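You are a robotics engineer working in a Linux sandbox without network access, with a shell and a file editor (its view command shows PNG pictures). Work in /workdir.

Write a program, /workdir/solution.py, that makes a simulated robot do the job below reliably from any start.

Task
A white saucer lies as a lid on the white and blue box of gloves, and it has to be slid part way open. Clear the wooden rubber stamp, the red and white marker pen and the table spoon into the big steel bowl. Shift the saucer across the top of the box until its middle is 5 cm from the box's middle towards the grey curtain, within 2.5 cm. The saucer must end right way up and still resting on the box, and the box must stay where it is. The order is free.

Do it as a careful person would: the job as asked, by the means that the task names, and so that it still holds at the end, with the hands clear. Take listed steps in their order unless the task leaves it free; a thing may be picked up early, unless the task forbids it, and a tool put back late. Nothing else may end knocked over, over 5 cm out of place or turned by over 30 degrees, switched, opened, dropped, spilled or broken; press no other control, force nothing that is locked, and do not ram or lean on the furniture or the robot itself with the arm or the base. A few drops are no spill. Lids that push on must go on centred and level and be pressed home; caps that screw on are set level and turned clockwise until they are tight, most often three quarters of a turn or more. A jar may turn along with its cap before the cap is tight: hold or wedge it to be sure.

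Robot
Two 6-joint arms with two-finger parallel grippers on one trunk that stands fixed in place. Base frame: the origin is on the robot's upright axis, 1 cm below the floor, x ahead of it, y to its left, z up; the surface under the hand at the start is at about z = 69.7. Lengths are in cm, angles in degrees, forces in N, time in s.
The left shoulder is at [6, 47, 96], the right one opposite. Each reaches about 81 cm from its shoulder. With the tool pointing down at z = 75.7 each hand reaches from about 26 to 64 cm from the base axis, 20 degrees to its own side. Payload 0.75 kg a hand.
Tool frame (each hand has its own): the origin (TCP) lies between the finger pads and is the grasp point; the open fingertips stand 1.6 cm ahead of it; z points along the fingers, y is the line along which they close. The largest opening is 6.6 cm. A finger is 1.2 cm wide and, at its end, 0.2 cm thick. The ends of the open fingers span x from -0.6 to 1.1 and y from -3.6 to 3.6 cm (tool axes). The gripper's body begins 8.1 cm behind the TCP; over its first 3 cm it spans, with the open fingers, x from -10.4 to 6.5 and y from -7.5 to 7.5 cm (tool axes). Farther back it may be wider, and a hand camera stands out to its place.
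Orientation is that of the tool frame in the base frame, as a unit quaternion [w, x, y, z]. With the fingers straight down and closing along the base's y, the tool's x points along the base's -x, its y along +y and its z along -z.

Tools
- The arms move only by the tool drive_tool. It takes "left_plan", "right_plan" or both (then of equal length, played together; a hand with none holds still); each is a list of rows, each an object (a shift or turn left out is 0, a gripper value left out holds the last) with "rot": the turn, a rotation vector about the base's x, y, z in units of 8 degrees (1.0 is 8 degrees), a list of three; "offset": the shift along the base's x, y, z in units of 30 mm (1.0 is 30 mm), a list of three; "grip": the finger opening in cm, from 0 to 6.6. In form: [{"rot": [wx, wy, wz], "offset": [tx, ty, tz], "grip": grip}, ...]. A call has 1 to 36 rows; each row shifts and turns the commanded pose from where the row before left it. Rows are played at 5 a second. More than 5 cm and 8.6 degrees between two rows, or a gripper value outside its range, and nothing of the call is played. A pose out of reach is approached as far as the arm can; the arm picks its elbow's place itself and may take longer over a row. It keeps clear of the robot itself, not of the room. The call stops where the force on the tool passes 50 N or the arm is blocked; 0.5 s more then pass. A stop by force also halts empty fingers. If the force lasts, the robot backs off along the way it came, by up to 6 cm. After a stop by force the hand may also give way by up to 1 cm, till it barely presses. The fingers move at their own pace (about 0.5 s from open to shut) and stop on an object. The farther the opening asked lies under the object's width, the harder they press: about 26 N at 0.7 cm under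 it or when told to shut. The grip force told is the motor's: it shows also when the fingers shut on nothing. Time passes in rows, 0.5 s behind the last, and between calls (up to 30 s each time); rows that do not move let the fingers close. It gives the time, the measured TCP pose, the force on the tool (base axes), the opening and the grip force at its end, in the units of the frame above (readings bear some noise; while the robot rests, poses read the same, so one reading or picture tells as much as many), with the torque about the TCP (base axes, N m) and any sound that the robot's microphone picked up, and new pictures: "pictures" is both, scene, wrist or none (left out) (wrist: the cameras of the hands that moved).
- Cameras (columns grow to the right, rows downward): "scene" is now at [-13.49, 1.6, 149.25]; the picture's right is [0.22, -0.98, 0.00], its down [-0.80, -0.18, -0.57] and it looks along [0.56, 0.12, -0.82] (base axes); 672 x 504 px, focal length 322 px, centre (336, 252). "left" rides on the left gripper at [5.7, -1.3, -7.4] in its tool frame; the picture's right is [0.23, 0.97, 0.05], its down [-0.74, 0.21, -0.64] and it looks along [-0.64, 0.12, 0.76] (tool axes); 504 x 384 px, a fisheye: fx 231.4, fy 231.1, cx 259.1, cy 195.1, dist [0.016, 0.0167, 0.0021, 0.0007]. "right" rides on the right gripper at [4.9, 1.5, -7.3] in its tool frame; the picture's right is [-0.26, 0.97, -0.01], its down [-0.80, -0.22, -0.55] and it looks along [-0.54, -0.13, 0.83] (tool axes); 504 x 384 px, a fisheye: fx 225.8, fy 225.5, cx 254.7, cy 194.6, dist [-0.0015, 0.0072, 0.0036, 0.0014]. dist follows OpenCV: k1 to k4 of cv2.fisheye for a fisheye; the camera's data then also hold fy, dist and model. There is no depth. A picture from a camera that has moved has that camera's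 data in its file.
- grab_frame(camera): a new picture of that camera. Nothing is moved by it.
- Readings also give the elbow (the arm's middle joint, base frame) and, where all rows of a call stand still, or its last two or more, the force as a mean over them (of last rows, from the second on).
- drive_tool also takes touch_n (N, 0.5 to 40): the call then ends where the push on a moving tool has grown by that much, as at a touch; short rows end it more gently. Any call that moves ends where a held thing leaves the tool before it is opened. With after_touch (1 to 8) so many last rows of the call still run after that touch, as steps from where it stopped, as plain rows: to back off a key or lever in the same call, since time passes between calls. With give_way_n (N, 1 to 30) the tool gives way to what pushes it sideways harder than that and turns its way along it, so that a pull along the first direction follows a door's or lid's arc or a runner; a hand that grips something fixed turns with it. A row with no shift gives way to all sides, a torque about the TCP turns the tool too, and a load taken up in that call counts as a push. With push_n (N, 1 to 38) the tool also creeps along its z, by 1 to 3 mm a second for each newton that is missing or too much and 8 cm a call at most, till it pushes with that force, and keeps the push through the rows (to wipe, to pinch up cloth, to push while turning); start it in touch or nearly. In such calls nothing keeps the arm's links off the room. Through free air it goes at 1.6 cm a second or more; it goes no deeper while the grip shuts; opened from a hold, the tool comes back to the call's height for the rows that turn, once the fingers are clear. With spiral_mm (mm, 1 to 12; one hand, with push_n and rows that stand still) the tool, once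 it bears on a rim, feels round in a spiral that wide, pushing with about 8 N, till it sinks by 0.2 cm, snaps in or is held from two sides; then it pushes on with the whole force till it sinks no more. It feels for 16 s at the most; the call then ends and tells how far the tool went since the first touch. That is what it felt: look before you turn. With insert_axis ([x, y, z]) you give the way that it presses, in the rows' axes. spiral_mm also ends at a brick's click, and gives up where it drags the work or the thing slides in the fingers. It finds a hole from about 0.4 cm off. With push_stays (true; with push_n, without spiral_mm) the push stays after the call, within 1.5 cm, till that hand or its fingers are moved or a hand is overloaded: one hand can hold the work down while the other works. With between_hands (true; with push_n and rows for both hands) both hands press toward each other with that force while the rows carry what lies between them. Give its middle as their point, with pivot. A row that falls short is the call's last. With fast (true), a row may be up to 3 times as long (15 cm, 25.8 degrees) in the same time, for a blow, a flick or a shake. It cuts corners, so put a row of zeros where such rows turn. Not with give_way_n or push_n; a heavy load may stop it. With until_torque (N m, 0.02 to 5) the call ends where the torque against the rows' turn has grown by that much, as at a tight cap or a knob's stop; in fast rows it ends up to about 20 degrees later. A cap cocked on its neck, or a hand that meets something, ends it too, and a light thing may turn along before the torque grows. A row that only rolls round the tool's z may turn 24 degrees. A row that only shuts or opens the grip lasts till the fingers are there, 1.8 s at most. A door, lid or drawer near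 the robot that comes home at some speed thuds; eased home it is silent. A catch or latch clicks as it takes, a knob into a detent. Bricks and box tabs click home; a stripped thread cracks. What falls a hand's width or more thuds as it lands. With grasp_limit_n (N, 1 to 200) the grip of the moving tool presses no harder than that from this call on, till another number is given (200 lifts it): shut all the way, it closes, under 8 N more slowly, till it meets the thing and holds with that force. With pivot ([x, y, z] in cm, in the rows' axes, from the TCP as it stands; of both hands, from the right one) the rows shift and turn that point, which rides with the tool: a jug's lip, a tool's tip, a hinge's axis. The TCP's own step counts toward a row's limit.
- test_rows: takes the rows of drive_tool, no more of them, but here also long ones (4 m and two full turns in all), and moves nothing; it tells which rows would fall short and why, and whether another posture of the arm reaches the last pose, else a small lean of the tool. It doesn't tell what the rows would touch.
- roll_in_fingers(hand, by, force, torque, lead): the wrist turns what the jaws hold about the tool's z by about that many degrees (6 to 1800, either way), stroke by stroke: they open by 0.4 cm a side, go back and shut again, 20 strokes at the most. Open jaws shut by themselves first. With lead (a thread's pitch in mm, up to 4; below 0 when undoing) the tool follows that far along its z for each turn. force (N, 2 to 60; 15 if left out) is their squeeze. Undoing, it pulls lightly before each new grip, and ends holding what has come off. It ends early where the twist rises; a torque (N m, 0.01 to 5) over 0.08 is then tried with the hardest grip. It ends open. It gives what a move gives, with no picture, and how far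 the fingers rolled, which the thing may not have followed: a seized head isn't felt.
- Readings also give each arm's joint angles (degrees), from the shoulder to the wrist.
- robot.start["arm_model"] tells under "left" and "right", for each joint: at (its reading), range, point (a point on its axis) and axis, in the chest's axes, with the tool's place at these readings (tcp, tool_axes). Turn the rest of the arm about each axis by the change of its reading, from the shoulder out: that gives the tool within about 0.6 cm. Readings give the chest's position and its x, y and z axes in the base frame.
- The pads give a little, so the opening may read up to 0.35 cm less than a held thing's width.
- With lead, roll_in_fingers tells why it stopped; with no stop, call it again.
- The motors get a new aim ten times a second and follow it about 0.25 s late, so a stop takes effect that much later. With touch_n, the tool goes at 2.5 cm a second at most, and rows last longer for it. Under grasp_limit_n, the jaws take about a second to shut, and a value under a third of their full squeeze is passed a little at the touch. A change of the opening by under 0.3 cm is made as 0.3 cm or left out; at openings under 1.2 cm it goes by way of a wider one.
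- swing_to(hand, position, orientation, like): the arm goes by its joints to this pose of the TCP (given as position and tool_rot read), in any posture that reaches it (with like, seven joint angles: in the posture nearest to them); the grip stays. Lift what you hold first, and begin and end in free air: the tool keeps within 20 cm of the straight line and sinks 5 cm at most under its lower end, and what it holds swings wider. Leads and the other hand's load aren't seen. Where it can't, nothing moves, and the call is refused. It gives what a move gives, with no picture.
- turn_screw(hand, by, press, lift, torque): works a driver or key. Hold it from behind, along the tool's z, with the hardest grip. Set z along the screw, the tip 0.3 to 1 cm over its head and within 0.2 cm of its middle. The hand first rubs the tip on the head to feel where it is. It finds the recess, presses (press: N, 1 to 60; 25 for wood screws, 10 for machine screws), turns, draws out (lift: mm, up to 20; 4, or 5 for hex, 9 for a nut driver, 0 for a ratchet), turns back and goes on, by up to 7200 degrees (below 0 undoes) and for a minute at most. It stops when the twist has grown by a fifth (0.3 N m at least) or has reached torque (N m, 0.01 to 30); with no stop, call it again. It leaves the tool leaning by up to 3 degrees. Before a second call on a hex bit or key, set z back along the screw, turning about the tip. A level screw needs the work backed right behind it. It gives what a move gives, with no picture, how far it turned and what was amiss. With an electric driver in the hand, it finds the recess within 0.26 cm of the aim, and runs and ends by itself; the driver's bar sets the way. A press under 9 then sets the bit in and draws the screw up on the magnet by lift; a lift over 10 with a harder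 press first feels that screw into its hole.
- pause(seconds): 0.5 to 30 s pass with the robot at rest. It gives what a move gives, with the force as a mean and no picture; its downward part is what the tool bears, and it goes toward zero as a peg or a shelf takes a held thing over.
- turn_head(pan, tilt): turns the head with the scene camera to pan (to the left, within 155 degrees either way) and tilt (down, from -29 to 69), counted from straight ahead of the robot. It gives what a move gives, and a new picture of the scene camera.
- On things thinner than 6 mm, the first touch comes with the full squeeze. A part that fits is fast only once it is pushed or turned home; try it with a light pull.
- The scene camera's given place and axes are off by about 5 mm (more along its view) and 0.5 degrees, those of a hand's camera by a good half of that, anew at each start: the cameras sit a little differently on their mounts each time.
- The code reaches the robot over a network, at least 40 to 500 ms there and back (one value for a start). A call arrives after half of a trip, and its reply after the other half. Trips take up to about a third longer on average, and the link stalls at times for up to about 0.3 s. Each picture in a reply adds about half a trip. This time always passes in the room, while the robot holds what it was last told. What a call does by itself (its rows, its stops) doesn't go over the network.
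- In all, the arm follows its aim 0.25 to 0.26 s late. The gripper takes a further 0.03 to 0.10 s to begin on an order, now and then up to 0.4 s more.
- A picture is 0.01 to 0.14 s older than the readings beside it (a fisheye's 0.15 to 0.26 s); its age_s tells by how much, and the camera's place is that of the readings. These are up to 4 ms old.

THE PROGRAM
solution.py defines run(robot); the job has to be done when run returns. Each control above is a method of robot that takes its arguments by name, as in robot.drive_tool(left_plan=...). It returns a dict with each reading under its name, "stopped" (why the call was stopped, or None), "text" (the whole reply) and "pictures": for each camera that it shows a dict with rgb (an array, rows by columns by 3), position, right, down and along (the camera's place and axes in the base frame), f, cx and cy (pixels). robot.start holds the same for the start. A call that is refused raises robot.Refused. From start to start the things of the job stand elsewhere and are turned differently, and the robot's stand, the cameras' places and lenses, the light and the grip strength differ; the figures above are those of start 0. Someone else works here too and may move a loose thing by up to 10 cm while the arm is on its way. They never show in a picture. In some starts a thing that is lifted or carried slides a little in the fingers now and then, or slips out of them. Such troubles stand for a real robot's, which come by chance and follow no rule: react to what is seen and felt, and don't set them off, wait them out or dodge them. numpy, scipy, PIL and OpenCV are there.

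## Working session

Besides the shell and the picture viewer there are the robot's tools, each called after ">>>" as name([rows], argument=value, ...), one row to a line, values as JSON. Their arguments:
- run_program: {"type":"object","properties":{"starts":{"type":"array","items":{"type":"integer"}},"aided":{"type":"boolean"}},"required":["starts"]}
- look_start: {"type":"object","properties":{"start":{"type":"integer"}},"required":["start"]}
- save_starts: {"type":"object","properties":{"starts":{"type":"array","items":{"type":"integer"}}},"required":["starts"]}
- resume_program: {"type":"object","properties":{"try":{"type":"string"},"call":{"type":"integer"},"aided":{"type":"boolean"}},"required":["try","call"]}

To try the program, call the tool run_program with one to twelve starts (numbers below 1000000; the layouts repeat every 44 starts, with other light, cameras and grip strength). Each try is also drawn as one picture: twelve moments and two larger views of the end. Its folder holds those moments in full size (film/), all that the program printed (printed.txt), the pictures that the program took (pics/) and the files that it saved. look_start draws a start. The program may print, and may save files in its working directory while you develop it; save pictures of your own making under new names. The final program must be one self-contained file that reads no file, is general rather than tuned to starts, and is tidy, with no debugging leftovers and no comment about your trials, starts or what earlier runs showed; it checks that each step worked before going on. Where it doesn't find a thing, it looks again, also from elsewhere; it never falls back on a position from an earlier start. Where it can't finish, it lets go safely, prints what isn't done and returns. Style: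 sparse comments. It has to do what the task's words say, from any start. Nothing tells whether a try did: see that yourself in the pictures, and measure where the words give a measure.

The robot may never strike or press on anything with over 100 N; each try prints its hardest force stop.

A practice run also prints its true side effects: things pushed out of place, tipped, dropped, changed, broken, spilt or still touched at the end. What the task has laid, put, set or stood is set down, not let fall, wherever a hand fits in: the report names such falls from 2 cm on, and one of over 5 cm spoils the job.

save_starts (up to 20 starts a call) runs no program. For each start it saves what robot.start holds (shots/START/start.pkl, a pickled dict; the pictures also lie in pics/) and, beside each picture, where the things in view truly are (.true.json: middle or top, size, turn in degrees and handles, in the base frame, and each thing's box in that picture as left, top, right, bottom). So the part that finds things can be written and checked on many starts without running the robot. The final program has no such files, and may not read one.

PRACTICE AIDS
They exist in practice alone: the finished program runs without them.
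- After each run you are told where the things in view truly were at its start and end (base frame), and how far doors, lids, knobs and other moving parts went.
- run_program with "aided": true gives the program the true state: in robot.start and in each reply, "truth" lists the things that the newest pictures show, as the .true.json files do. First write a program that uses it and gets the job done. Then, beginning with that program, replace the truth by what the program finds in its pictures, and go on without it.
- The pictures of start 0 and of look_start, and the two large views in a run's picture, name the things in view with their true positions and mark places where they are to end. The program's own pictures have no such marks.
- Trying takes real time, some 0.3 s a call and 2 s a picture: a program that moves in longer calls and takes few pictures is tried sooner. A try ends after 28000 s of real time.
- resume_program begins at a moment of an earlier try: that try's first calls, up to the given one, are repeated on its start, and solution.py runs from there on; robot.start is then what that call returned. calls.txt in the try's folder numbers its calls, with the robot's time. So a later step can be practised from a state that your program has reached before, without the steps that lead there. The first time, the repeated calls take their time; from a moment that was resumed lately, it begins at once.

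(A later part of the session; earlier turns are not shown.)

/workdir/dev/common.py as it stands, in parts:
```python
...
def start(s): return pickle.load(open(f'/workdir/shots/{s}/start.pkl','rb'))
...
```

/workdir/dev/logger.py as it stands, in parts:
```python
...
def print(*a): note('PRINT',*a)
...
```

>>> run_program(starts=[20,21,22,23,24,25,26,27,28,29], aided=false)

```text
start 20: the program ran to its end; ended at 342 s after 184 calls; force stops 0; side effects: none; picture: runs/023_start20/film.png
truly, at the start (base frame, cm): rubber stamp middle [38.5, -5.5, 76.5], turned 5.0 degrees; mixing bowl top [45.9, 22.2, 66.6], turned 14.0 degrees; marker pen middle [46.3, -4.1, 73.2], turned 95.0 degrees; spoon middle [30.7, -4.0, 73.0], turned 85.0 degrees; saucer middle [38.4, -4.8, 73.2], turned 5.0 degrees; box of nitrile gloves middle [38.4, -4.8, 69.3], turned 5.0 degrees; mixed cracker bag middle [52.7, -18.4, 83.7], turned -104.0 degrees; mixed cracker bag middle [56.7, -18.2, 84.2], turned -166.0 degrees; mixed cracker bag middle [51.5, -24.8, 81.6], turned -72.0 degrees; mixed cracker bag middle [52.1, -19.1, 78.4], turned -118.0 degrees; mixed cracker bag middle [56.9, -23.5, 83.8], turned -88.0 degrees; mixed cracker bag middle [53.9, -21.2, 79.2], turned -73.0 degrees; mixed cracker bag middle [57.2, -26.6, 84.5], turned 159.0 degrees; mixed cracker bag middle [58.8, -13.8, 81.7], turned -162.0 degrees; mixed cracker bag middle [63.3, -20.4, 86.6], turned 11.0 degrees; mixed cracker bag middle [56.8, -14.7, 76.1], turned -137.0 degrees
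truly, at the end (base frame, cm): rubber stamp middle [47.5, 20.9, 70.2], turned 28.0 degrees; mixing bowl top [45.8, 22.3, 66.6], turned 14.0 degrees; marker pen middle [45.0, 22.1, 68.4], turned -151.0 degrees; spoon middle [43.8, 20.2, 71.0], turned 72.0 degrees; saucer middle [43.0, -4.4, 73.2], turned 4.0 degrees; box of nitrile gloves middle [38.5, -4.8, 69.3], turned 5.0 degrees; mixed cracker bag middle [51.5, -24.8, 81.6], turned -72.0 degrees; mixed cracker bag middle [57.2, -26.6, 84.5], turned 158.0 degrees; mixed cracker bag middle [56.9, -23.5, 83.7], turned -88.0 degrees; mixed cracker bag middle [56.2, -30.1, 80.4], turned -35.0 degrees; mixed cracker bag middle [52.7, -18.4, 83.7], turned -104.0 degrees
truly, parts that move: sealer arm turns from -22 (shut) to 0 (open) degrees: -22 at the start, -22 to -22 on the way, -22 at the end; sealer timer dial turns from -120 (shut) to 120 (open) degrees: -85.7 at the start, -85.7 to -85.7 on the way, -85.7 at the end
Done.

start 21: the program ran to its end; ended at 2850 s after 1061 calls; force stops 0; side effects: spoon on the floor; stamp on the floor; marker on the floor; stamp was dropped, not set down; marker was dropped, not set down; spoon was dropped, not set down; picture: runs/023_start21/film.png
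truly, at the start (base frame, cm): rubber stamp middle [40.8, -11.5, 77.0], turned -45.0 degrees; mixing bowl top [64.5, 9.5, 67.1], turned -163.0 degrees; marker pen middle [46.8, -16.6, 73.6], turned 45.0 degrees; spoon middle [35.4, -5.3, 73.5], turned -137.0 degrees; saucer middle [41.3, -11.0, 73.6], turned -45.0 degrees; box of nitrile gloves middle [41.3, -11.0, 69.8], turned -45.0 degrees; mixed cracker bag middle [44.8, -37.5, 84.6], turned 144.0 degrees; mixed cracker bag middle [42.0, -34.7, 84.1], turned -155.0 degrees; mixed cracker bag middle [47.4, -44.1, 86.8], turned -41.0 degrees; mixed cracker bag middle [40.7, -41.1, 84.0], turned -137.0 degrees; mixed cracker bag middle [38.7, -43.3, 85.0], turned 109.0 degrees; mixed cracker bag middle [49.4, -36.4, 82.1], turned 147.0 degrees; mixed cracker bag middle [41.6, -41.3, 82.2], turned 107.0 degrees; mixed cracker bag middle [49.0, -41.3, 82.4], turned -28.0 degrees; mixed cracker bag middle [36.5, -37.8, 82.0], turned -122.0 degrees; mixed cracker bag middle [42.6, -45.7, 83.9], turned -42.0 degrees
truly, at the end (base frame, cm): mixing bowl top [64.5, 9.5, 67.1], turned -163.0 degrees; saucer middle [44.7, -14.4, 73.6], turned -45.0 degrees; box of nitrile gloves middle [41.3, -11.0, 69.8], turned -45.0 degrees; mixed cracker bag middle [38.7, -43.3, 85.0], turned 109.0 degrees; mixed cracker bag middle [40.7, -41.1, 84.0], turned -137.0 degrees; mixed cracker bag middle [38.9, -49.7, 83.3], turned 14.0 degrees; mixed cracker bag middle [36.5, -37.8, 82.0], turned -122.0 degrees; mixed cracker bag middle [42.6, -45.7, 83.9], turned -42.0 degrees; mixed cracker bag middle [47.4, -44.1, 86.8], turned -41.0 degrees; mixed cracker bag middle [35.4, -44.7, 80.8], turned -85.0 degrees; mixed cracker bag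 middle [42.0, -34.7, 84.1], turned -155.0 degrees; mixed cracker bag middle [41.6, -41.3, 82.2], turned 107.0 degrees; mixed cracker bag middle [44.8, -37.5, 84.6], turned 144.0 degrees; mixed cracker bag middle [45.2, -47.9, 85.0], turned 105.0 degrees; mixed cracker bag middle [39.8, -51.4, 79.7], turned 152.0 degrees; mixed cracker bag middle [40.7, -37.3, 79.6], turned -124.0 degrees
survey: the table was not felt where it should be
stamp: it is no longer there
stamp: it is no longer there
stamp: it is no longer there
stamp: it is no longer there
stamp: it is no longer there
stamp: it is no longer there
marker: it is not in the fingers
marker: it does not stay in one place
marker: the fingers met something on the way down
marker: it is no longer there
marker: it is no longer there
marker: it is no longer there
spoon: the fingers missed it
spoon: it is no longer there
spoon: it is no longer there
spoon: it is no longer there
spoon: it is nowhere to be seen
spoon: it is no longer there
saucer: loose things on the box are in its way
stamp: it is no longer there
stamp: it is no longer there
stamp: it is no longer there
stamp: no hand has room to take it
stamp: it is no longer there
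stamp: it is no longer there
stamp: it is no longer there
marker: it does not stay in one place
marker: something is in the way
marker: it is no longer there
marker: it does not stay in one place
marker: it is no longer there
marker: it does not stay in one place
marker: the fingers met something on the way down
spoon: it is nowhere to be seen
spoon: it is no longer there
spoon: it is no longer there
spoon: it is no longer there
spoon: it is no longer there
spoon: it is nowhere to be seen
spoon: it is nowhere to be seen
Not done: the stamp is not in the bowl; the marker is not in the bowl; the spoon is not in the bowl.

start 22: the program ran to its end; ended at 35 s after 15 calls; force stops 0; side effects: none; picture: runs/023_start22/film.png
truly, at the start (base frame, cm): rubber stamp middle [51.1, -78.9, 88.7], turned -51.0 degrees; marker pen middle [57.4, -85.2, 84.8], turned 39.0 degrees; spoon middle [46.8, -70.5, 84.7], turned 45.0 degrees; saucer middle [51.8, -78.3, 84.8], turned -51.0 degrees; box of nitrile gloves middle [51.8, -78.3, 80.4], turned -51.0 degrees
truly, at the end (base frame, cm): marker pen middle [57.4, -85.2, 84.8], turned 39.0 degrees; spoon middle [46.8, -70.5, 84.7], turned 45.0 degrees; saucer middle [51.8, -78.3, 84.8], turned -51.0 degrees; box of nitrile gloves middle [51.8, -78.3, 80.4], turned -51.0 degrees
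survey: the bowl, the box and the saucer are not all in view
survey: the bowl, the box and the saucer are not all in view
survey: the bowl, the box and the saucer are not all in view
Not done: nothing was cleared; the saucer was not slid.

start 23: the program ran to its end; ended at 417 s after 241 calls; force stops 0; side effects: none; picture: runs/023_start23/film.png
truly, at the start (base frame, cm): rubber stamp middle [41.9, -5.9, 86.3], turned -6.0 degrees; mixing bowl top [49.6, 15.7, 75.1], turned -5.0 degrees; marker pen middle [50.8, -5.9, 82.5], turned 84.0 degrees; spoon middle [33.1, -4.9, 82.5], turned -85.0 degrees; saucer middle [42.0, -4.9, 82.5], turned -6.0 degrees; box of nitrile gloves middle [42.0, -4.9, 78.2], turned -6.0 degrees; mixed cracker bag middle [49.5, -30.7, 94.3], turned -116.0 degrees; mixed cracker bag middle [53.9, -31.2, 94.9], turned -178.0 degrees; mixed cracker bag middle [46.9, -37.4, 92.0], turned -83.0 degrees; mixed cracker bag middle [48.6, -31.3, 88.4], turned -129.0 degrees; mixed cracker bag middle [53.1, -37.2, 94.4], turned -100.0 degrees; mixed cracker bag middle [50.2, -34.0, 89.3], turned -85.0 degrees; mixed cracker bag middle [57.1, -26.9, 92.1], turned -173.0 degrees; mixed cracker bag middle [52.8, -40.6, 95.3], turned 147.0 degrees; steel mixing bowl middle [49.6, 15.7, 81.2], turned -5.0 degrees; mixed cracker bag middle [54.8, -27.5, 85.8], turned -148.0 degrees
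truly, at the end (base frame, cm): rubber stamp middle [52.6, 16.7, 79.2], turned 98.0 degrees; mixing bowl top [49.6, 15.7, 75.1], turned -5.0 degrees; marker pen middle [48.1, 13.7, 77.3], turned 112.0 degrees; spoon middle [47.3, 15.4, 79.9], turned -33.0 degrees; saucer middle [46.4, -5.6, 82.5], turned -6.0 degrees; box of nitrile gloves middle [41.5, -4.8, 78.2], turned -7.0 degrees; mixed cracker bag middle [46.9, -37.4, 92.0], turned -83.0 degrees; mixed cracker bag middle [52.8, -40.6, 95.3], turned 147.0 degrees; mixed cracker bag middle [49.5, -30.7, 94.3], turned -116.0 degrees; mixed cracker bag middle [53.1, -37.2, 94.4], turned -100.0 degrees; mixed cracker bag middle [50.9, -44.2, 90.6], turned -46.0 degrees; mixed cracker bag middle [50.2, -34.0, 89.3], turned -85.0 degrees; mixed cracker bag middle [48.6, -31.3, 88.4], turned -129.0 degrees; mixed cracker bag middle [47.9, -38.9, 85.2], turned -89.0 degrees; mixed cracker bag middle [53.9, -31.2, 94.9], turned -178.0 degrees; mixed cracker bag middle [57.5, -46.1, 93.5], turned 54.0 degrees
truly, parts that move: sealer arm turns from -22 (shut) to 0 (open) degrees: -22 at the start, -22 to -22 on the way, -22 at the end; sealer timer dial turns from -120 (shut) to 120 (open) degrees: -85.7 at the start, -85.7 to -85.7 on the way, -85.7 at the end
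Done.

start 24: the program ran to its end; ended at 346 s after 199 calls; force stops 0; side effects: none; picture: runs/023_start24/film.png
truly, at the start (base frame, cm): rubber stamp middle [35.2, -5.9, 75.9], turned 3.0 degrees; mixing bowl top [34.5, 17.4, 66.0], turned 20.0 degrees; marker pen middle [42.9, -4.8, 72.5], turned 93.0 degrees; spoon middle [26.1, -6.3, 72.4], turned 88.0 degrees; saucer middle [35.1, -5.2, 72.5], turned 3.0 degrees; box of nitrile gloves middle [35.1, -5.2, 68.7], turned 3.0 degrees; mixed cracker bag middle [51.2, -26.2, 83.0], turned -106.0 degrees; mixed cracker bag middle [55.1, -26.1, 83.5], turned -169.0 degrees; mixed cracker bag middle [49.8, -32.5, 80.9], turned -74.0 degrees; mixed cracker bag middle [55.3, -31.5, 83.1], turned -92.0 degrees; mixed cracker bag middle [50.6, -26.9, 77.7], turned -120.0 degrees; mixed cracker bag middle [52.3, -29.0, 78.5], turned -76.0 degrees; mixed cracker bag middle [55.4, -34.5, 83.9], turned 155.0 degrees; mixed cracker bag middle [57.4, -21.9, 81.0], turned -164.0 degrees; steel mixing bowl middle [34.5, 17.4, 71.4], turned 20.0 degrees; mixed cracker bag middle [61.7, -28.6, 85.8], turned 9.0 degrees
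truly, at the end (base frame, cm): rubber stamp middle [36.7, 16.8, 69.6], turned -12.0 degrees; mixing bowl top [34.5, 17.4, 66.0], turned 20.0 degrees; marker pen middle [33.5, 19.1, 67.9], turned -116.0 degrees; spoon middle [33.5, 16.9, 70.1], turned 89.0 degrees; saucer middle [40.3, -5.0, 72.5], turned 2.0 degrees; box of nitrile gloves middle [35.2, -5.4, 68.7], turned 2.0 degrees; mixed cracker bag middle [49.8, -32.5, 80.9], turned -74.0 degrees; mixed cracker bag middle [55.4, -34.5, 83.9], turned 155.0 degrees; mixed cracker bag middle [51.2, -26.2, 83.0], turned -106.0 degrees; mixed cracker bag middle [55.3, -31.5, 83.1], turned -92.0 degrees; mixed cracker bag middle [54.3, -37.9, 79.8], turned -38.0 degrees; mixed cracker bag middle [55.1, -26.1, 83.5], turned -169.0 degrees; mixed cracker bag middle [52.3, -29.0, 78.5], turned -76.0 degrees; mixed cracker bag middle [50.6, -26.9, 77.7], turned -120.0 degrees; mixed cracker bag middle [60.3, -38.7, 82.2], turned 64.0 degrees; mixed cracker bag middle [59.8, -33.2, 82.8], turned 6.0 degrees
truly, parts that move: sealer arm turns from -22 (shut) to 0 (open) degrees: -22 at the start, -22 to -22 on the way, -22 at the end; sealer timer dial turns from -120 (shut) to 120 (open) degrees: -85.7 at the start, -85.7 to -85.7 on the way, -85.7 at the end
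marker: it is not in the fingers
Done.

start 25: the program ran to its end; ended at 309 s after 164 calls; force stops 0; side effects: none; picture: runs/023_start25/film.png
truly, at the start (base frame, cm): rubber stamp middle [38.9, -6.1, 81.4], turned 4.0 degrees; mixing bowl top [51.1, 18.5, 70.9], turned -13.0 degrees; marker pen middle [47.1, -4.7, 77.8], turned 94.0 degrees; spoon middle [30.6, -5.9, 77.7], turned -82.0 degrees; saucer middle [38.8, -5.3, 77.8], turned 4.0 degrees; box of nitrile gloves middle [38.8, -5.3, 73.7], turned 4.0 degrees; mixed cracker bag middle [59.6, -23.6, 88.8], turned -105.0 degrees; steel mixing bowl middle [51.1, 18.5, 76.6], turned -13.0 degrees; mixed cracker bag middle [58.9, -24.3, 83.3], turned -119.0 degrees; mixed cracker bag middle [63.7, -23.4, 89.3], turned -168.0 degrees; mixed cracker bag middle [58.3, -30.2, 86.6], turned -72.0 degrees; mixed cracker bag middle [60.8, -26.5, 84.1], turned -74.0 degrees; mixed cracker bag middle [66.0, -18.9, 86.8], turned -162.0 degrees; mixed cracker bag middle [64.0, -29.0, 89.0], turned -90.0 degrees; mixed cracker bag middle [63.9, -19.8, 80.9], turned -138.0 degrees; mixed cracker bag middle [64.2, -32.2, 89.7], turned 157.0 degrees
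truly, at the end (base frame, cm): rubber stamp middle [53.7, 18.7, 74.7], turned 36.0 degrees; mixing bowl top [51.4, 18.4, 70.9], turned -12.0 degrees; marker pen middle [49.8, 18.5, 73.1], turned 104.0 degrees; spoon middle [50.2, 20.1, 75.2], turned -52.0 degrees; saucer middle [44.0, -5.2, 77.8], turned 3.0 degrees; box of nitrile gloves middle [39.0, -5.4, 73.7], turned 4.0 degrees; mixed cracker bag middle [58.3, -30.2, 86.6], turned -72.0 degrees; mixed cracker bag middle [64.2, -32.2, 89.7], turned 157.0 degrees; mixed cracker bag middle [59.6, -23.6, 88.8], turned -105.0 degrees; mixed cracker bag middle [64.0, -29.0, 89.0], turned -90.0 degrees; mixed cracker bag middle [63.2, -35.8, 85.4], turned -36.0 degrees
truly, parts that move: sealer arm turns from -22 (shut) to 0 (open) degrees: -22 at the start, -22 to -22 on the way, -22 at the end; sealer timer dial turns from -120 (shut) to 120 (open) degrees: -85.7 at the start, -85.7 to -85.7 on the way, -85.7 at the end
Done.

start 26: the program ran to its end; ended at 447 s after 250 calls; force stops 0; side effects: none; picture: runs/023_start26/film.png
truly, at the start (base frame, cm): rubber stamp middle [47.8, -7.2, 85.9], turned -6.0 degrees; mixing bowl top [47.9, 15.9, 74.7], turned -23.0 degrees; marker pen middle [56.6, -7.2, 82.1], turned 84.0 degrees; spoon middle [38.7, -4.6, 82.0], turned -96.0 degrees; saucer middle [47.8, -6.3, 82.1], turned -6.0 degrees; box of nitrile gloves middle [47.8, -6.3, 77.7], turned -6.0 degrees; mixed cracker bag middle [49.6, -30.2, 93.9], turned -115.0 degrees; mixed cracker bag middle [54.1, -30.8, 94.4], turned -177.0 degrees; mixed cracker bag middle [48.8, -30.9, 88.0], turned -129.0 degrees; steel mixing bowl middle [47.9, 15.9, 80.8], turned -23.0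 degrees; mixed cracker bag middle [47.0, -37.0, 91.5], turned -83.0 degrees; mixed cracker bag middle [57.3, -26.5, 91.7], turned -173.0 degrees; mixed cracker bag middle [50.4, -33.6, 88.8], turned -85.0 degrees; mixed cracker bag middle [53.3, -36.7, 94.0], turned -101.0 degrees; mixed cracker bag middle [55.0, -27.1, 85.4], turned -148.0 degrees; mixed cracker bag middle [52.9, -40.2, 94.9], turned 147.0 degrees
truly, at the end (base frame, cm): rubber stamp middle [50.7, 19.2, 78.8], turned 117.0 degrees; mixing bowl top [48.6, 19.8, 74.7], turned -33.0 degrees; marker pen middle [46.0, 20.9, 77.2], turned 37.0 degrees; spoon middle [52.2, 17.6, 80.2], turned -170.0 degrees; saucer middle [52.7, -6.9, 82.1], turned 1.0 degrees; box of nitrile gloves middle [49.0, -7.1, 77.7], turned -6.0 degrees; mixed cracker bag middle [47.0, -37.0, 91.5], turned -83.0 degrees; mixed cracker bag middle [52.9, -40.2, 94.9], turned 147.0 degrees; mixed cracker bag middle [49.6, -30.2, 93.9], turned -115.0 degrees; mixed cracker bag middle [53.3, -36.7, 94.0], turned -101.0 degrees; mixed cracker bag middle [51.1, -43.8, 90.2], turned -46.0 degrees; mixed cracker bag middle [50.4, -33.6, 88.8], turned -85.0 degrees; mixed cracker bag middle [48.8, -30.9, 88.0], turned -129.0 degrees; mixed cracker bag middle [48.1, -38.5, 84.8], turned -89.0 degrees; mixed cracker bag middle [54.1, -30.8, 94.4], turned -177.0 degrees; mixed cracker bag middle [57.6, -45.7, 93.0], turned 55.0 degrees
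truly, parts that move: sealer timer dial turns from -120 (shut) to 120 (open) degrees: -85.7 at the start, -85.7 to -85.7 on the way, -85.7 at the end; sealer arm turns from -22 (shut) to 0 (open) degrees: -22 at the start, -22 to -22 on the way, -22 at the end
Done.

start 27: the program ran to its end; ended at 459 s after 238 calls; force stops 0; side effects: none; picture: runs/023_start27/film.png
truly, at the start (base frame, cm): rubber stamp middle [46.4, -8.9, 80.2], turned -5.0 degrees; mixing bowl top [46.1, 17.7, 69.9], turned -12.0 degrees; marker pen middle [54.6, -9.1, 76.7], turned 85.0 degrees; spoon middle [37.6, -7.4, 76.7], turned -109.0 degrees; saucer middle [46.5, -8.3, 76.7], turned -5.0 degrees; box of nitrile gloves middle [46.5, -8.3, 72.7], turned -5.0 degrees; steel mixing bowl middle [46.1, 17.7, 75.5], turned -12.0 degrees; mixed cracker bag middle [46.5, -25.2, 87.7], turned -115.0 degrees; mixed cracker bag middle [50.5, -25.6, 88.2], turned -177.0 degrees; mixed cracker bag middle [44.1, -31.4, 85.5], turned -82.0 degrees; mixed cracker bag middle [45.7, -25.8, 82.2], turned -128.0 degrees; mixed cracker bag middle [49.8, -31.2, 87.7], turned -98.0 degrees; mixed cracker bag middle [53.5, -21.6, 85.6], turned -172.0 degrees; mixed cracker bag middle [47.2, -28.2, 83.0], turned -84.0 degrees; mixed cracker bag middle [49.5, -34.3, 88.6], turned 148.0 degrees; mixed cracker bag middle [49.3, -30.0, 81.1], turned 172.0 degrees
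truly, at the end (base frame, cm): rubber stamp middle [47.5, 20.0, 73.7], turned -44.0 degrees; mixing bowl top [45.2, 18.7, 69.9], turned -9.0 degrees; marker pen middle [42.8, 17.5, 72.1], turned 150.0 degrees; spoon middle [44.1, 20.2, 74.2], turned -49.0 degrees; saucer middle [51.5, -9.2, 76.7], turned -9.0 degrees; box of nitrile gloves middle [46.7, -8.1, 72.7], turned -4.0 degrees; mixed cracker bag middle [49.5, -34.3, 88.6], turned 148.0 degrees; mixed cracker bag middle [44.1, -31.4, 85.5], turned -82.0 degrees; mixed cracker bag middle [49.8, -31.2, 87.7], turned -98.0 degrees; mixed cracker bag middle [48.0, -37.7, 84.3], turned -45.0 degrees; mixed cracker bag middle [46.5, -25.2, 87.7], turned -115.0 degrees; mixed cracker bag middle [54.0, -39.4, 86.9], turned 55.0 degrees; mixed cracker bag middle [54.4, -33.6, 87.5], turned -3.0 degrees; mixed cracker bag middle [47.2, -28.2, 83.0], turned -84.0 degrees; mixed cracker bag middle [50.5, -25.6, 88.2], turned -177.0 degrees; mixed cracker bag middle [45.1, -32.8, 79.2], turned -88.0 degrees
truly, parts that move: sealer timer dial turns from -120 (shut) to 120 (open) degrees: -85.7 at the start, -85.7 to -85.7 on the way, -85.7 at the end; sealer arm turns from -22 (shut) to 0 (open) degrees: -22 at the start, -22 to -22 on the way, -22 at the end
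Done.

start 28: the program ran to its end; ended at 389 s after 205 calls; force stops 0; side effects: none; picture: runs/023_start28/film.png
truly, at the start (base frame, cm): rubber stamp middle [38.1, -7.2, 79.6], turned -4.0 degrees; mixing bowl top [45.1, 17.2, 69.5], turned -3.0 degrees; marker pen middle [46.1, -7.2, 76.2], turned 86.0 degrees; spoon middle [30.1, -6.0, 76.1], turned -94.0 degrees; saucer middle [38.1, -6.6, 76.2], turned -4.0 degrees; box of nitrile gloves middle [38.1, -6.6, 72.2], turned -4.0 degrees; mixed cracker bag middle [47.7, -26.1, 86.9], turned -114.0 degrees; mixed cracker bag middle [51.7, -26.4, 87.4], turned -175.0 degrees; mixed cracker bag middle [45.5, -32.3, 84.8], turned -81.0 degrees; mixed cracker bag middle [46.9, -26.6, 81.5], turned -127.0 degrees; mixed cracker bag middle [51.1, -31.9, 87.0], turned -97.0 degrees; mixed cracker bag middle [54.5, -22.3, 84.9], turned -171.0 degrees; steel mixing bowl middle [45.1, 17.2, 75.0], turned -3.0 degrees; mixed cracker bag middle [48.5, -29.0, 82.3], turned -82.0 degrees; mixed cracker bag middle [50.9, -34.9, 87.8], turned 150.0 degrees; mixed cracker bag middle [51.9, -31.4, 85.1], turned 148.0 degrees
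truly, at the end (base frame, cm): rubber stamp middle [48.1, 15.2, 73.1], turned 17.0 degrees; mixing bowl top [46.3, 16.8, 69.5], turned -3.0 degrees; marker pen middle [45.2, 18.7, 71.4], turned -5.0 degrees; spoon middle [45.6, 17.1, 73.6], turned 30.0 degrees; saucer middle [42.9, -6.9, 76.2], turned -3.0 degrees; box of nitrile gloves middle [38.1, -6.6, 72.2], turned -4.0 degrees; mixed cracker bag middle [50.9, -34.9, 87.8], turned 150.0 degrees; mixed cracker bag middle [45.5, -32.3, 84.8], turned -81.0 degrees; mixed cracker bag middle [51.1, -31.9, 87.0], turned -97.0 degrees; mixed cracker bag middle [49.4, -38.3, 83.6], turned -44.0 degrees; mixed cracker bag middle [47.7, -26.1, 86.9], turned -114.0 degrees; mixed cracker bag middle [55.5, -39.8, 86.1], turned 58.0 degrees; mixed cracker bag middle [48.5, -29.0, 82.3], turned -82.0 degrees; mixed cracker bag middle [51.7, -26.4, 87.4], turned -175.0 degrees; mixed cracker bag middle [55.7, -34.2, 86.7], turned -1.0 degrees; mixed cracker bag middle [46.9, -26.6, 81.5], turned -127.0 degrees
truly, parts that move: sealer arm turns from -22 (shut) to 0 (open) degrees: -22 at the start, -22 to -22 on the way, -22 at the end
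Done.

start 29: the program ran to its end; ended at 586 s after 323 calls; force stops 0; side effects: none; picture: runs/023_start29/film.png
truly, at the start (base frame, cm): rubber stamp middle [46.5, -18.3, 88.1], turned 0.0 degrees; mixing bowl top [52.4, 6.0, 76.6], turned -10.0 degrees; marker pen middle [55.6, -17.4, 84.2], turned 90.0 degrees; spoon middle [37.4, -17.4, 84.1], turned -90.0 degrees; saucer middle [46.5, -17.4, 84.2], turned 0.0 degrees; box of nitrile gloves middle [46.5, -17.4, 79.7], turned 0.0 degrees; mixed cracker bag middle [57.4, -42.2, 96.3], turned -109.0 degrees; mixed cracker bag middle [55.4, -49.3, 93.9], turned -76.0 degrees; mixed cracker bag middle [61.9, -42.2, 96.9], turned -172.0 degrees; mixed cracker bag middle [56.6, -42.9, 90.2], turned -123.0 degrees; mixed cracker bag middle [61.9, -48.4, 96.5], turned -95.0 degrees; mixed cracker bag middle [58.5, -45.4, 91.2], turned -79.0 degrees; mixed cracker bag middle [61.9, -51.9, 97.3], turned 152.0 degrees; mixed cracker bag middle [62.5, -47.9, 94.2], turned 152.0 degrees; mixed cracker bag middle [64.7, -37.5, 93.9], turned -166.0 degrees; mixed cracker bag middle [56.7, -50.7, 87.0], turned -83.0 degrees
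truly, at the end (base frame, cm): rubber stamp middle [49.6, 6.8, 80.8], turned -148.0 degrees; mixing bowl top [51.0, 4.9, 76.6], turned -11.0 degrees; marker pen middle [50.3, 4.2, 78.7], turned 30.0 degrees; spoon middle [46.8, 6.8, 82.9], turned 57.0 degrees; saucer middle [50.2, -17.9, 84.2], turned -4.0 degrees; box of nitrile gloves middle [45.1, -17.3, 79.7], turned -1.0 degrees; mixed cracker bag middle [57.4, -42.2, 96.3], turned -109.0 degrees; mixed cracker bag middle [55.4, -49.3, 93.9], turned -76.0 degrees; mixed cracker bag middle [56.6, -42.9, 90.2], turned -123.0 degrees; mixed cracker bag middle [58.5, -45.4, 91.2], turned -79.0 degrees; mixed cracker bag middle [61.9, -48.4, 96.5], turned -95.0 degrees; mixed cracker bag middle [61.9, -42.2, 96.9], turned -172.0 degrees; mixed cracker bag middle [61.9, -51.9, 97.3], turned 152.0 degrees; mixed cracker bag middle [56.7, -50.7, 87.0], turned -83.0 degrees; mixed cracker bag middle [60.3, -55.8, 92.5], turned -40.0 degrees; mixed cracker bag middle [64.7, -37.5, 93.9], turned -166.0 degrees
truly, parts that move: sealer timer dial turns from -120 (shut) to 120 (open) degrees: -85.7 at the start, -85.7 to -85.7 on the way, -85.7 at the end; sealer arm turns from -22 (shut) to 0 (open) degrees: -22 at the start, -22 to -22 on the way, -22 at the end
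marker: it is not in the fingers
marker: it is no longer there
marker: it is not in the fingers
Done.
```

View /workdir/runs/023_start21/film.png

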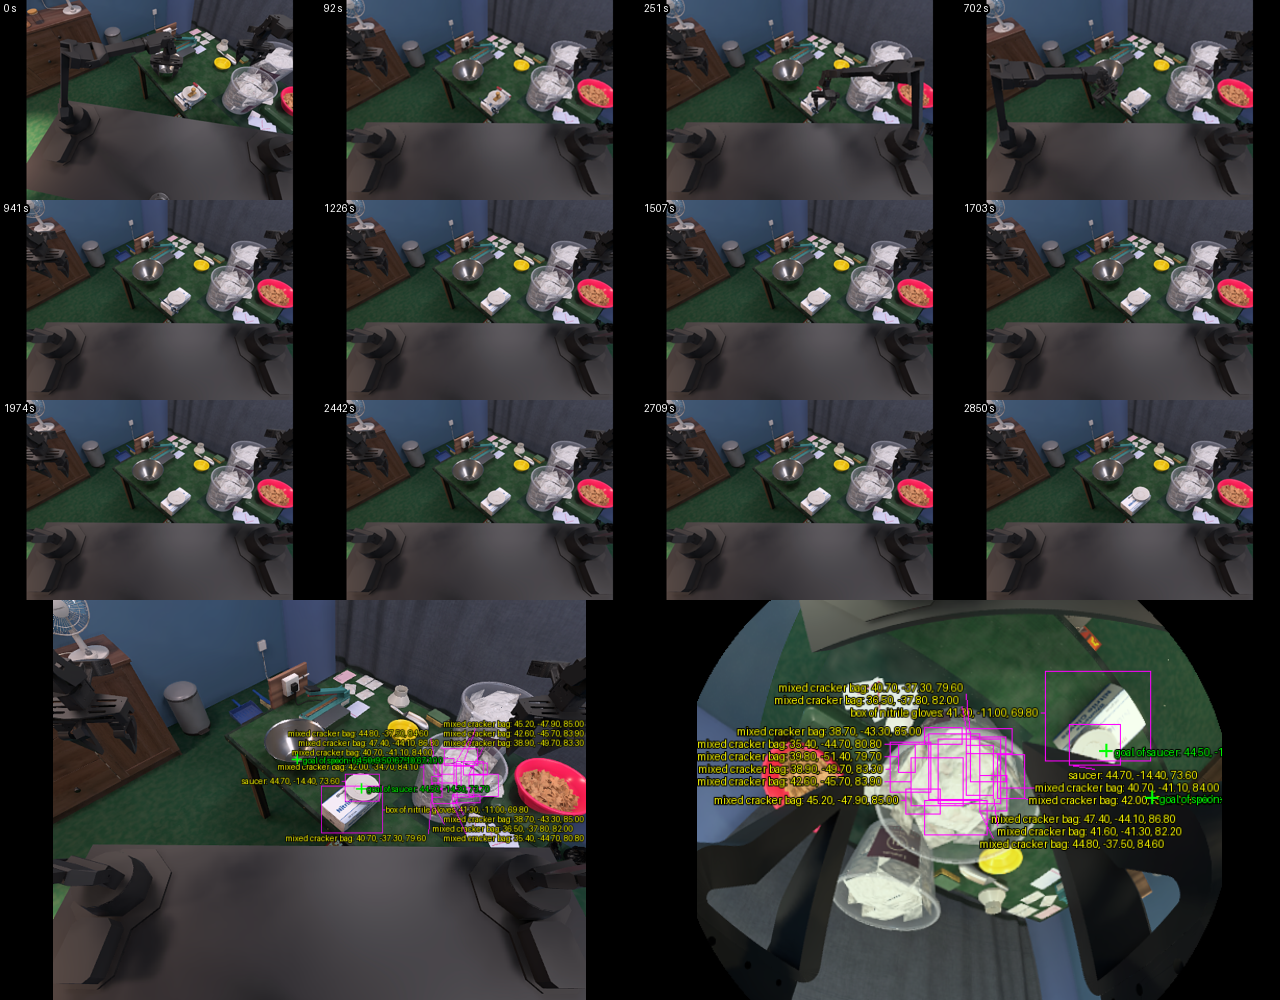

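View /workdir/runs/023_start22/film.png

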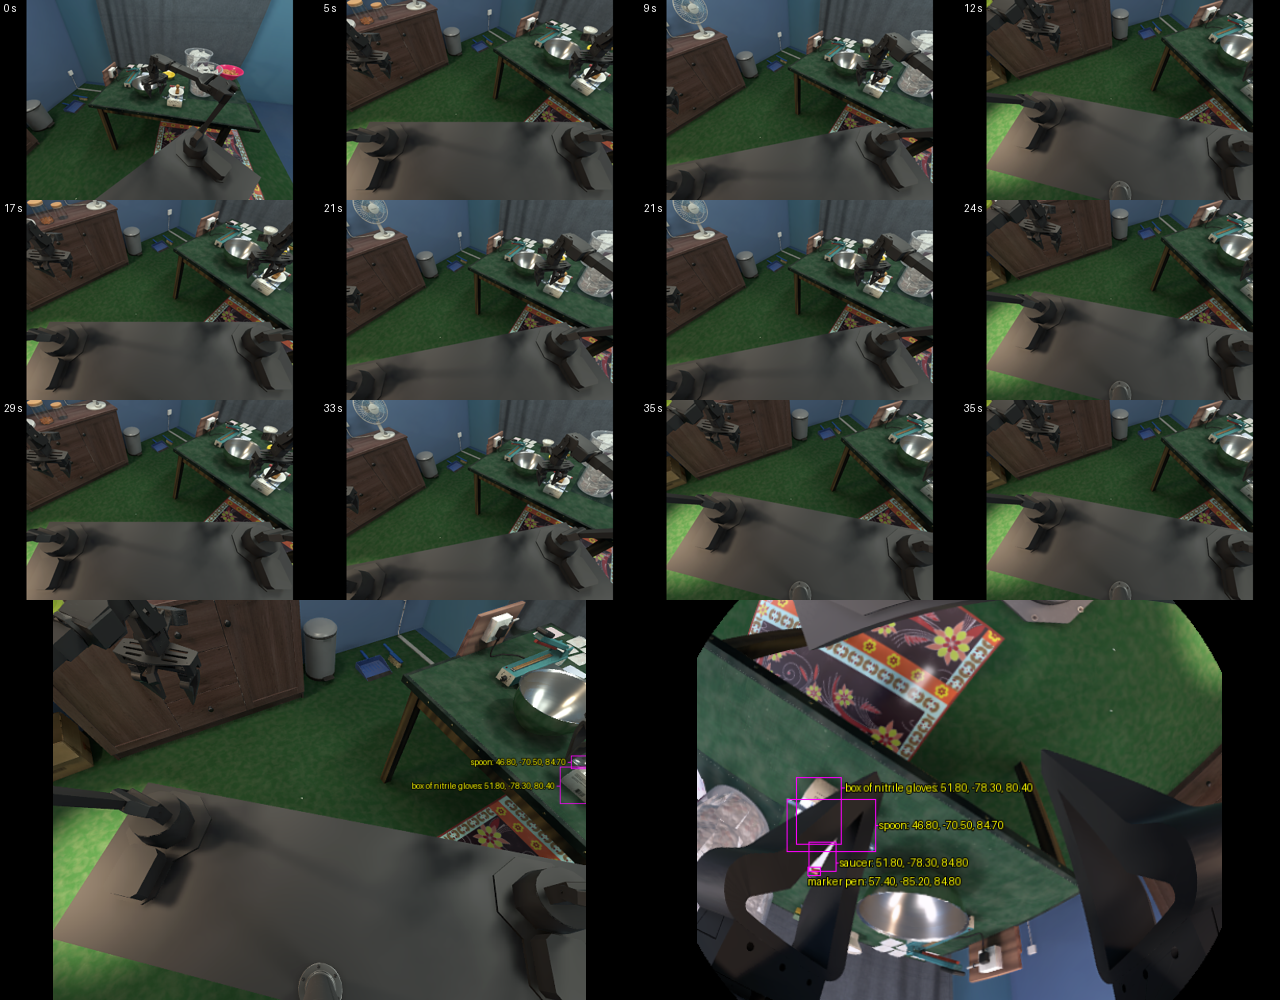

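>>> save_starts(starts=[21,22,65,66,109,110,153,154,197,198,20,23,24,25,26,27,28,29])

```text
shots/21: start.pkl, pics/000_scene.true.json, pics/000_right.true.json, pics/000_left.true.json
shots/22: start.pkl, pics/000_scene.true.json, pics/000_right.true.json, pics/000_left.true.json
shots/65: start.pkl, pics/000_scene.true.json, pics/000_right.true.json, pics/000_left.true.json
shots/66: start.pkl, pics/000_scene.true.json, pics/000_right.true.json, pics/000_left.true.json
shots/109: start.pkl, pics/000_scene.true.json, pics/000_right.true.json, pics/000_left.true.json
shots/110: start.pkl, pics/000_scene.true.json, pics/000_right.true.json, pics/000_left.true.json
shots/153: start.pkl, pics/000_scene.true.json, pics/000_right.true.json, pics/000_left.true.json
shots/154: start.pkl, pics/000_scene.true.json, pics/000_right.true.json, pics/000_left.true.json
shots/197: start.pkl, pics/000_scene.true.json, pics/000_right.true.json, pics/000_left.true.json
shots/198: start.pkl, pics/000_scene.true.json, pics/000_right.true.json, pics/000_left.true.json
shots/20: start.pkl, pics/000_scene.true.json, pics/000_right.true.json, pics/000_left.true.json
shots/23: start.pkl, pics/000_scene.true.json, pics/000_right.true.json, pics/000_left.true.json
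shots/24: start.pkl, pics/000_scene.true.json, pics/000_right.true.json, pics/000_left.true.json
shots/25: start.pkl, pics/000_scene.true.json, pics/000_right.true.json, pics/000_left.true.json
shots/26: start.pkl, pics/000_scene.true.json, pics/000_right.true.json, pics/000_left.true.json
shots/27: start.pkl, pics/000_scene.true.json, pics/000_right.true.json, pics/000_left.true.json
shots/28: start.pkl, pics/000_scene.true.json, pics/000_right.true.json, pics/000_left.true.json
shots/29: start.pkl, pics/000_scene.true.json, pics/000_right.true.json, pics/000_left.true.json
```

>>> look_start(start=22)

```text
clock: 0.0
left_position: [39.65, 46.96, 108.38]
left_tool_rot: [-0.004, 0.0, 1.0, 0.001]
left_contact_force: [-0.4, 0.3, 0.3]
left_torque: [0.01, -0.02, -0.01]
left_opening: 6.6
left_finger_force: 0.1
left_joint angles: [0.1, -3.9, 0.0, 90.1, -0.1, 94.4, 0.1]
left_elbow: [9.91, 47.0, 126.31]
right_position: [34.77, -42.12, 108.76]
right_tool_rot: [-0.005, -0.001, 1.0, -0.002]
right_contact_force: [0.7, 1.4, 0.5]
right_torque: [-0.05, -0.03, -0.01]
right_opening: 6.6
right_finger_force: 0.1
right_joint angles: [9.7, -12.2, 0.0, 98.1, -0.1, 94.8, 9.6]
right_elbow: [5.49, -47.11, 126.59]
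chest position: [0.0, -0.02, 96.01]
chest axes: [[1.0, 0.0, 0.0], [0.0, 1.0, 0.0], [0.0, 0.0, 1.0]]
head pan, tilt: [-39.3, 37.9]
pictures: runs/025_start22/pics/000_scene.png, runs/025_start22/pics/000_right.png, runs/025_start22/pics/000_left.png
```

```bash
cd /workdir/dev && ls ../shots | sort -n | tr '\n' ' '; echo; python3 - <<'EOF'
import pickle,json,glob,numpy as np,cv2
ims=[]
for s in (21,22,65,66):
    d=pickle.load(open(f'/workdir/shots/{s}/start.pkl','rb'))
    im=d['pictures']['scene']['rgb']; ims.append(cv2.resize(im[40:400,130:672],None,fx=1.5,fy=1.5,interpolation=cv2.INTER_CUBIC))
cv2.imwrite('m.png',np.vstack([np.hstack(ims[:2]),np.hstack(ims[2:])])[...,::-1])
print([k for k in d if k!='pictures'])
print(d['text'][:1500])
j=json.load(open('/workdir/shots/21/pics/000_scene.true.json'))
print(type(j), json.dumps(j)[:1200])
EOF
```

```text
0 1 2 3 4 5 6 7 8 9 10 11 12 13 14 15 16 17 18 19 20 21 22 23 24 25 26 27 28 29 65 66 109 110 153 154 197 198 
['stopped', 'text', 'clock', 'left_position', 'left_tool_rot', 'left_contact_force', 'left_torque', 'left_opening', 'left_finger_force', 'left_joint angles', 'left_elbow', 'right_position', 'right_tool_rot', 'right_contact_force', 'right_torque', 'right_opening', 'right_finger_force', 'right_joint angles', 'right_elbow', 'chest position', 'chest axes', 'head pan, tilt', 'arm_model']
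clock: 0.0
left_position: [30.03, 46.97, 115.66]
left_tool_rot: [-0.004, 0.0, 1.0, 0.001]
left_contact_force: [0.3, -0.7, -0.1]
left_torque: [0.01, 0.05, -0.01]
left_opening: 6.6
left_finger_force: 0.1
left_joint angles: [0.1, -19.4, 0.0, 91.2, -0.1, 108.6, 0.1]
left_elbow: [1.71, 47.0, 126.31]
right_position: [32.85, -49.88, 116.01]
right_tool_rot: [-0.004, 0.001, 1.0, 0.0]
right_contact_force: [-0.6, -0.2, -0.4]
right_torque: [-0.03, -0.04, 0.02]
right_opening: 6.6
right_finger_force: 0.1
right_joint angles: [-6.1, -13.7, 0.0, 85.4, -0.1, 108.8, -6.0]
right_elbow: [4.69, -46.9, 126.6]
chest position: [-0.01, 0.01, 96.01]
chest axes: [[1.0, 0.0, 0.0], [0.0, 1.0, 0.0], [0.0, 0.0, 1.0]]
head pan, tilt: [-40.2, 26.9]
<class 'dict'> {"time_s": 0.0, "things": [{"name": "rubber stamp", "centre": [40.8, -11.5, 77.0], "size": [5.7, 2.9, 7.2], "yaw": -45.0, "tilt": 1, "foot_top_z": [73.4, 80.6], "handles": [[40.8, -11.5, 79.0]], "box": [406, 220, 429, 246]}, {"name": "mixing bowl", "top": [64.5, 9.5, 67.1], "size": [8.2, 8.2], "yaw": -163.0}, {"name": "marker pen", "centre": [46.8, -16.6, 73.6], "size": [12.4, 1.9, 1.7], "yaw": 45.0, "tilt": 0, "foot_top_z": [72.8, 74.5], "box": [419, 207, 455, 241]}, {"name": "spoon", "centre": [35.4, -5.3, 73.5], "size": [17.4, 3.6, 1.6], "yaw": -137.0, "tilt": 0, "foot_top_z": [72.7, 74.4], "handles": [[37.2, -3.7, 73.5]], "box": [371, 230, 416, 276]}, {"name": "saucer", "centre": [41.3, -11.0, 73.6], "size": [12.0, 11.8, 1.7], "yaw": -45.0, "tilt": 0, "foot_top_z": [72.8, 74.5], "box": [393, 217, 439, 254]}, {"name": "box of nitrile gloves", "centre": [41.3, -11.0, 69.8], "size": [19.8, 11.2, 6.1], "yaw": -45.0, "tilt": 0, "foot_top_z": [66.7, 72.8], "box": [372, 211, 454, 281]}, {"name": "mixed cracker bag", "centre": [44.8, -37.5, 84.6], "size":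 [5.7, 8.5, 1.8], "yaw": 144.0, "tilt": 59, "foot_top_z": [79.8, 89.4], "box": [530, 204, 558, 222]}, {"name": "mixed cracker bag", "
```

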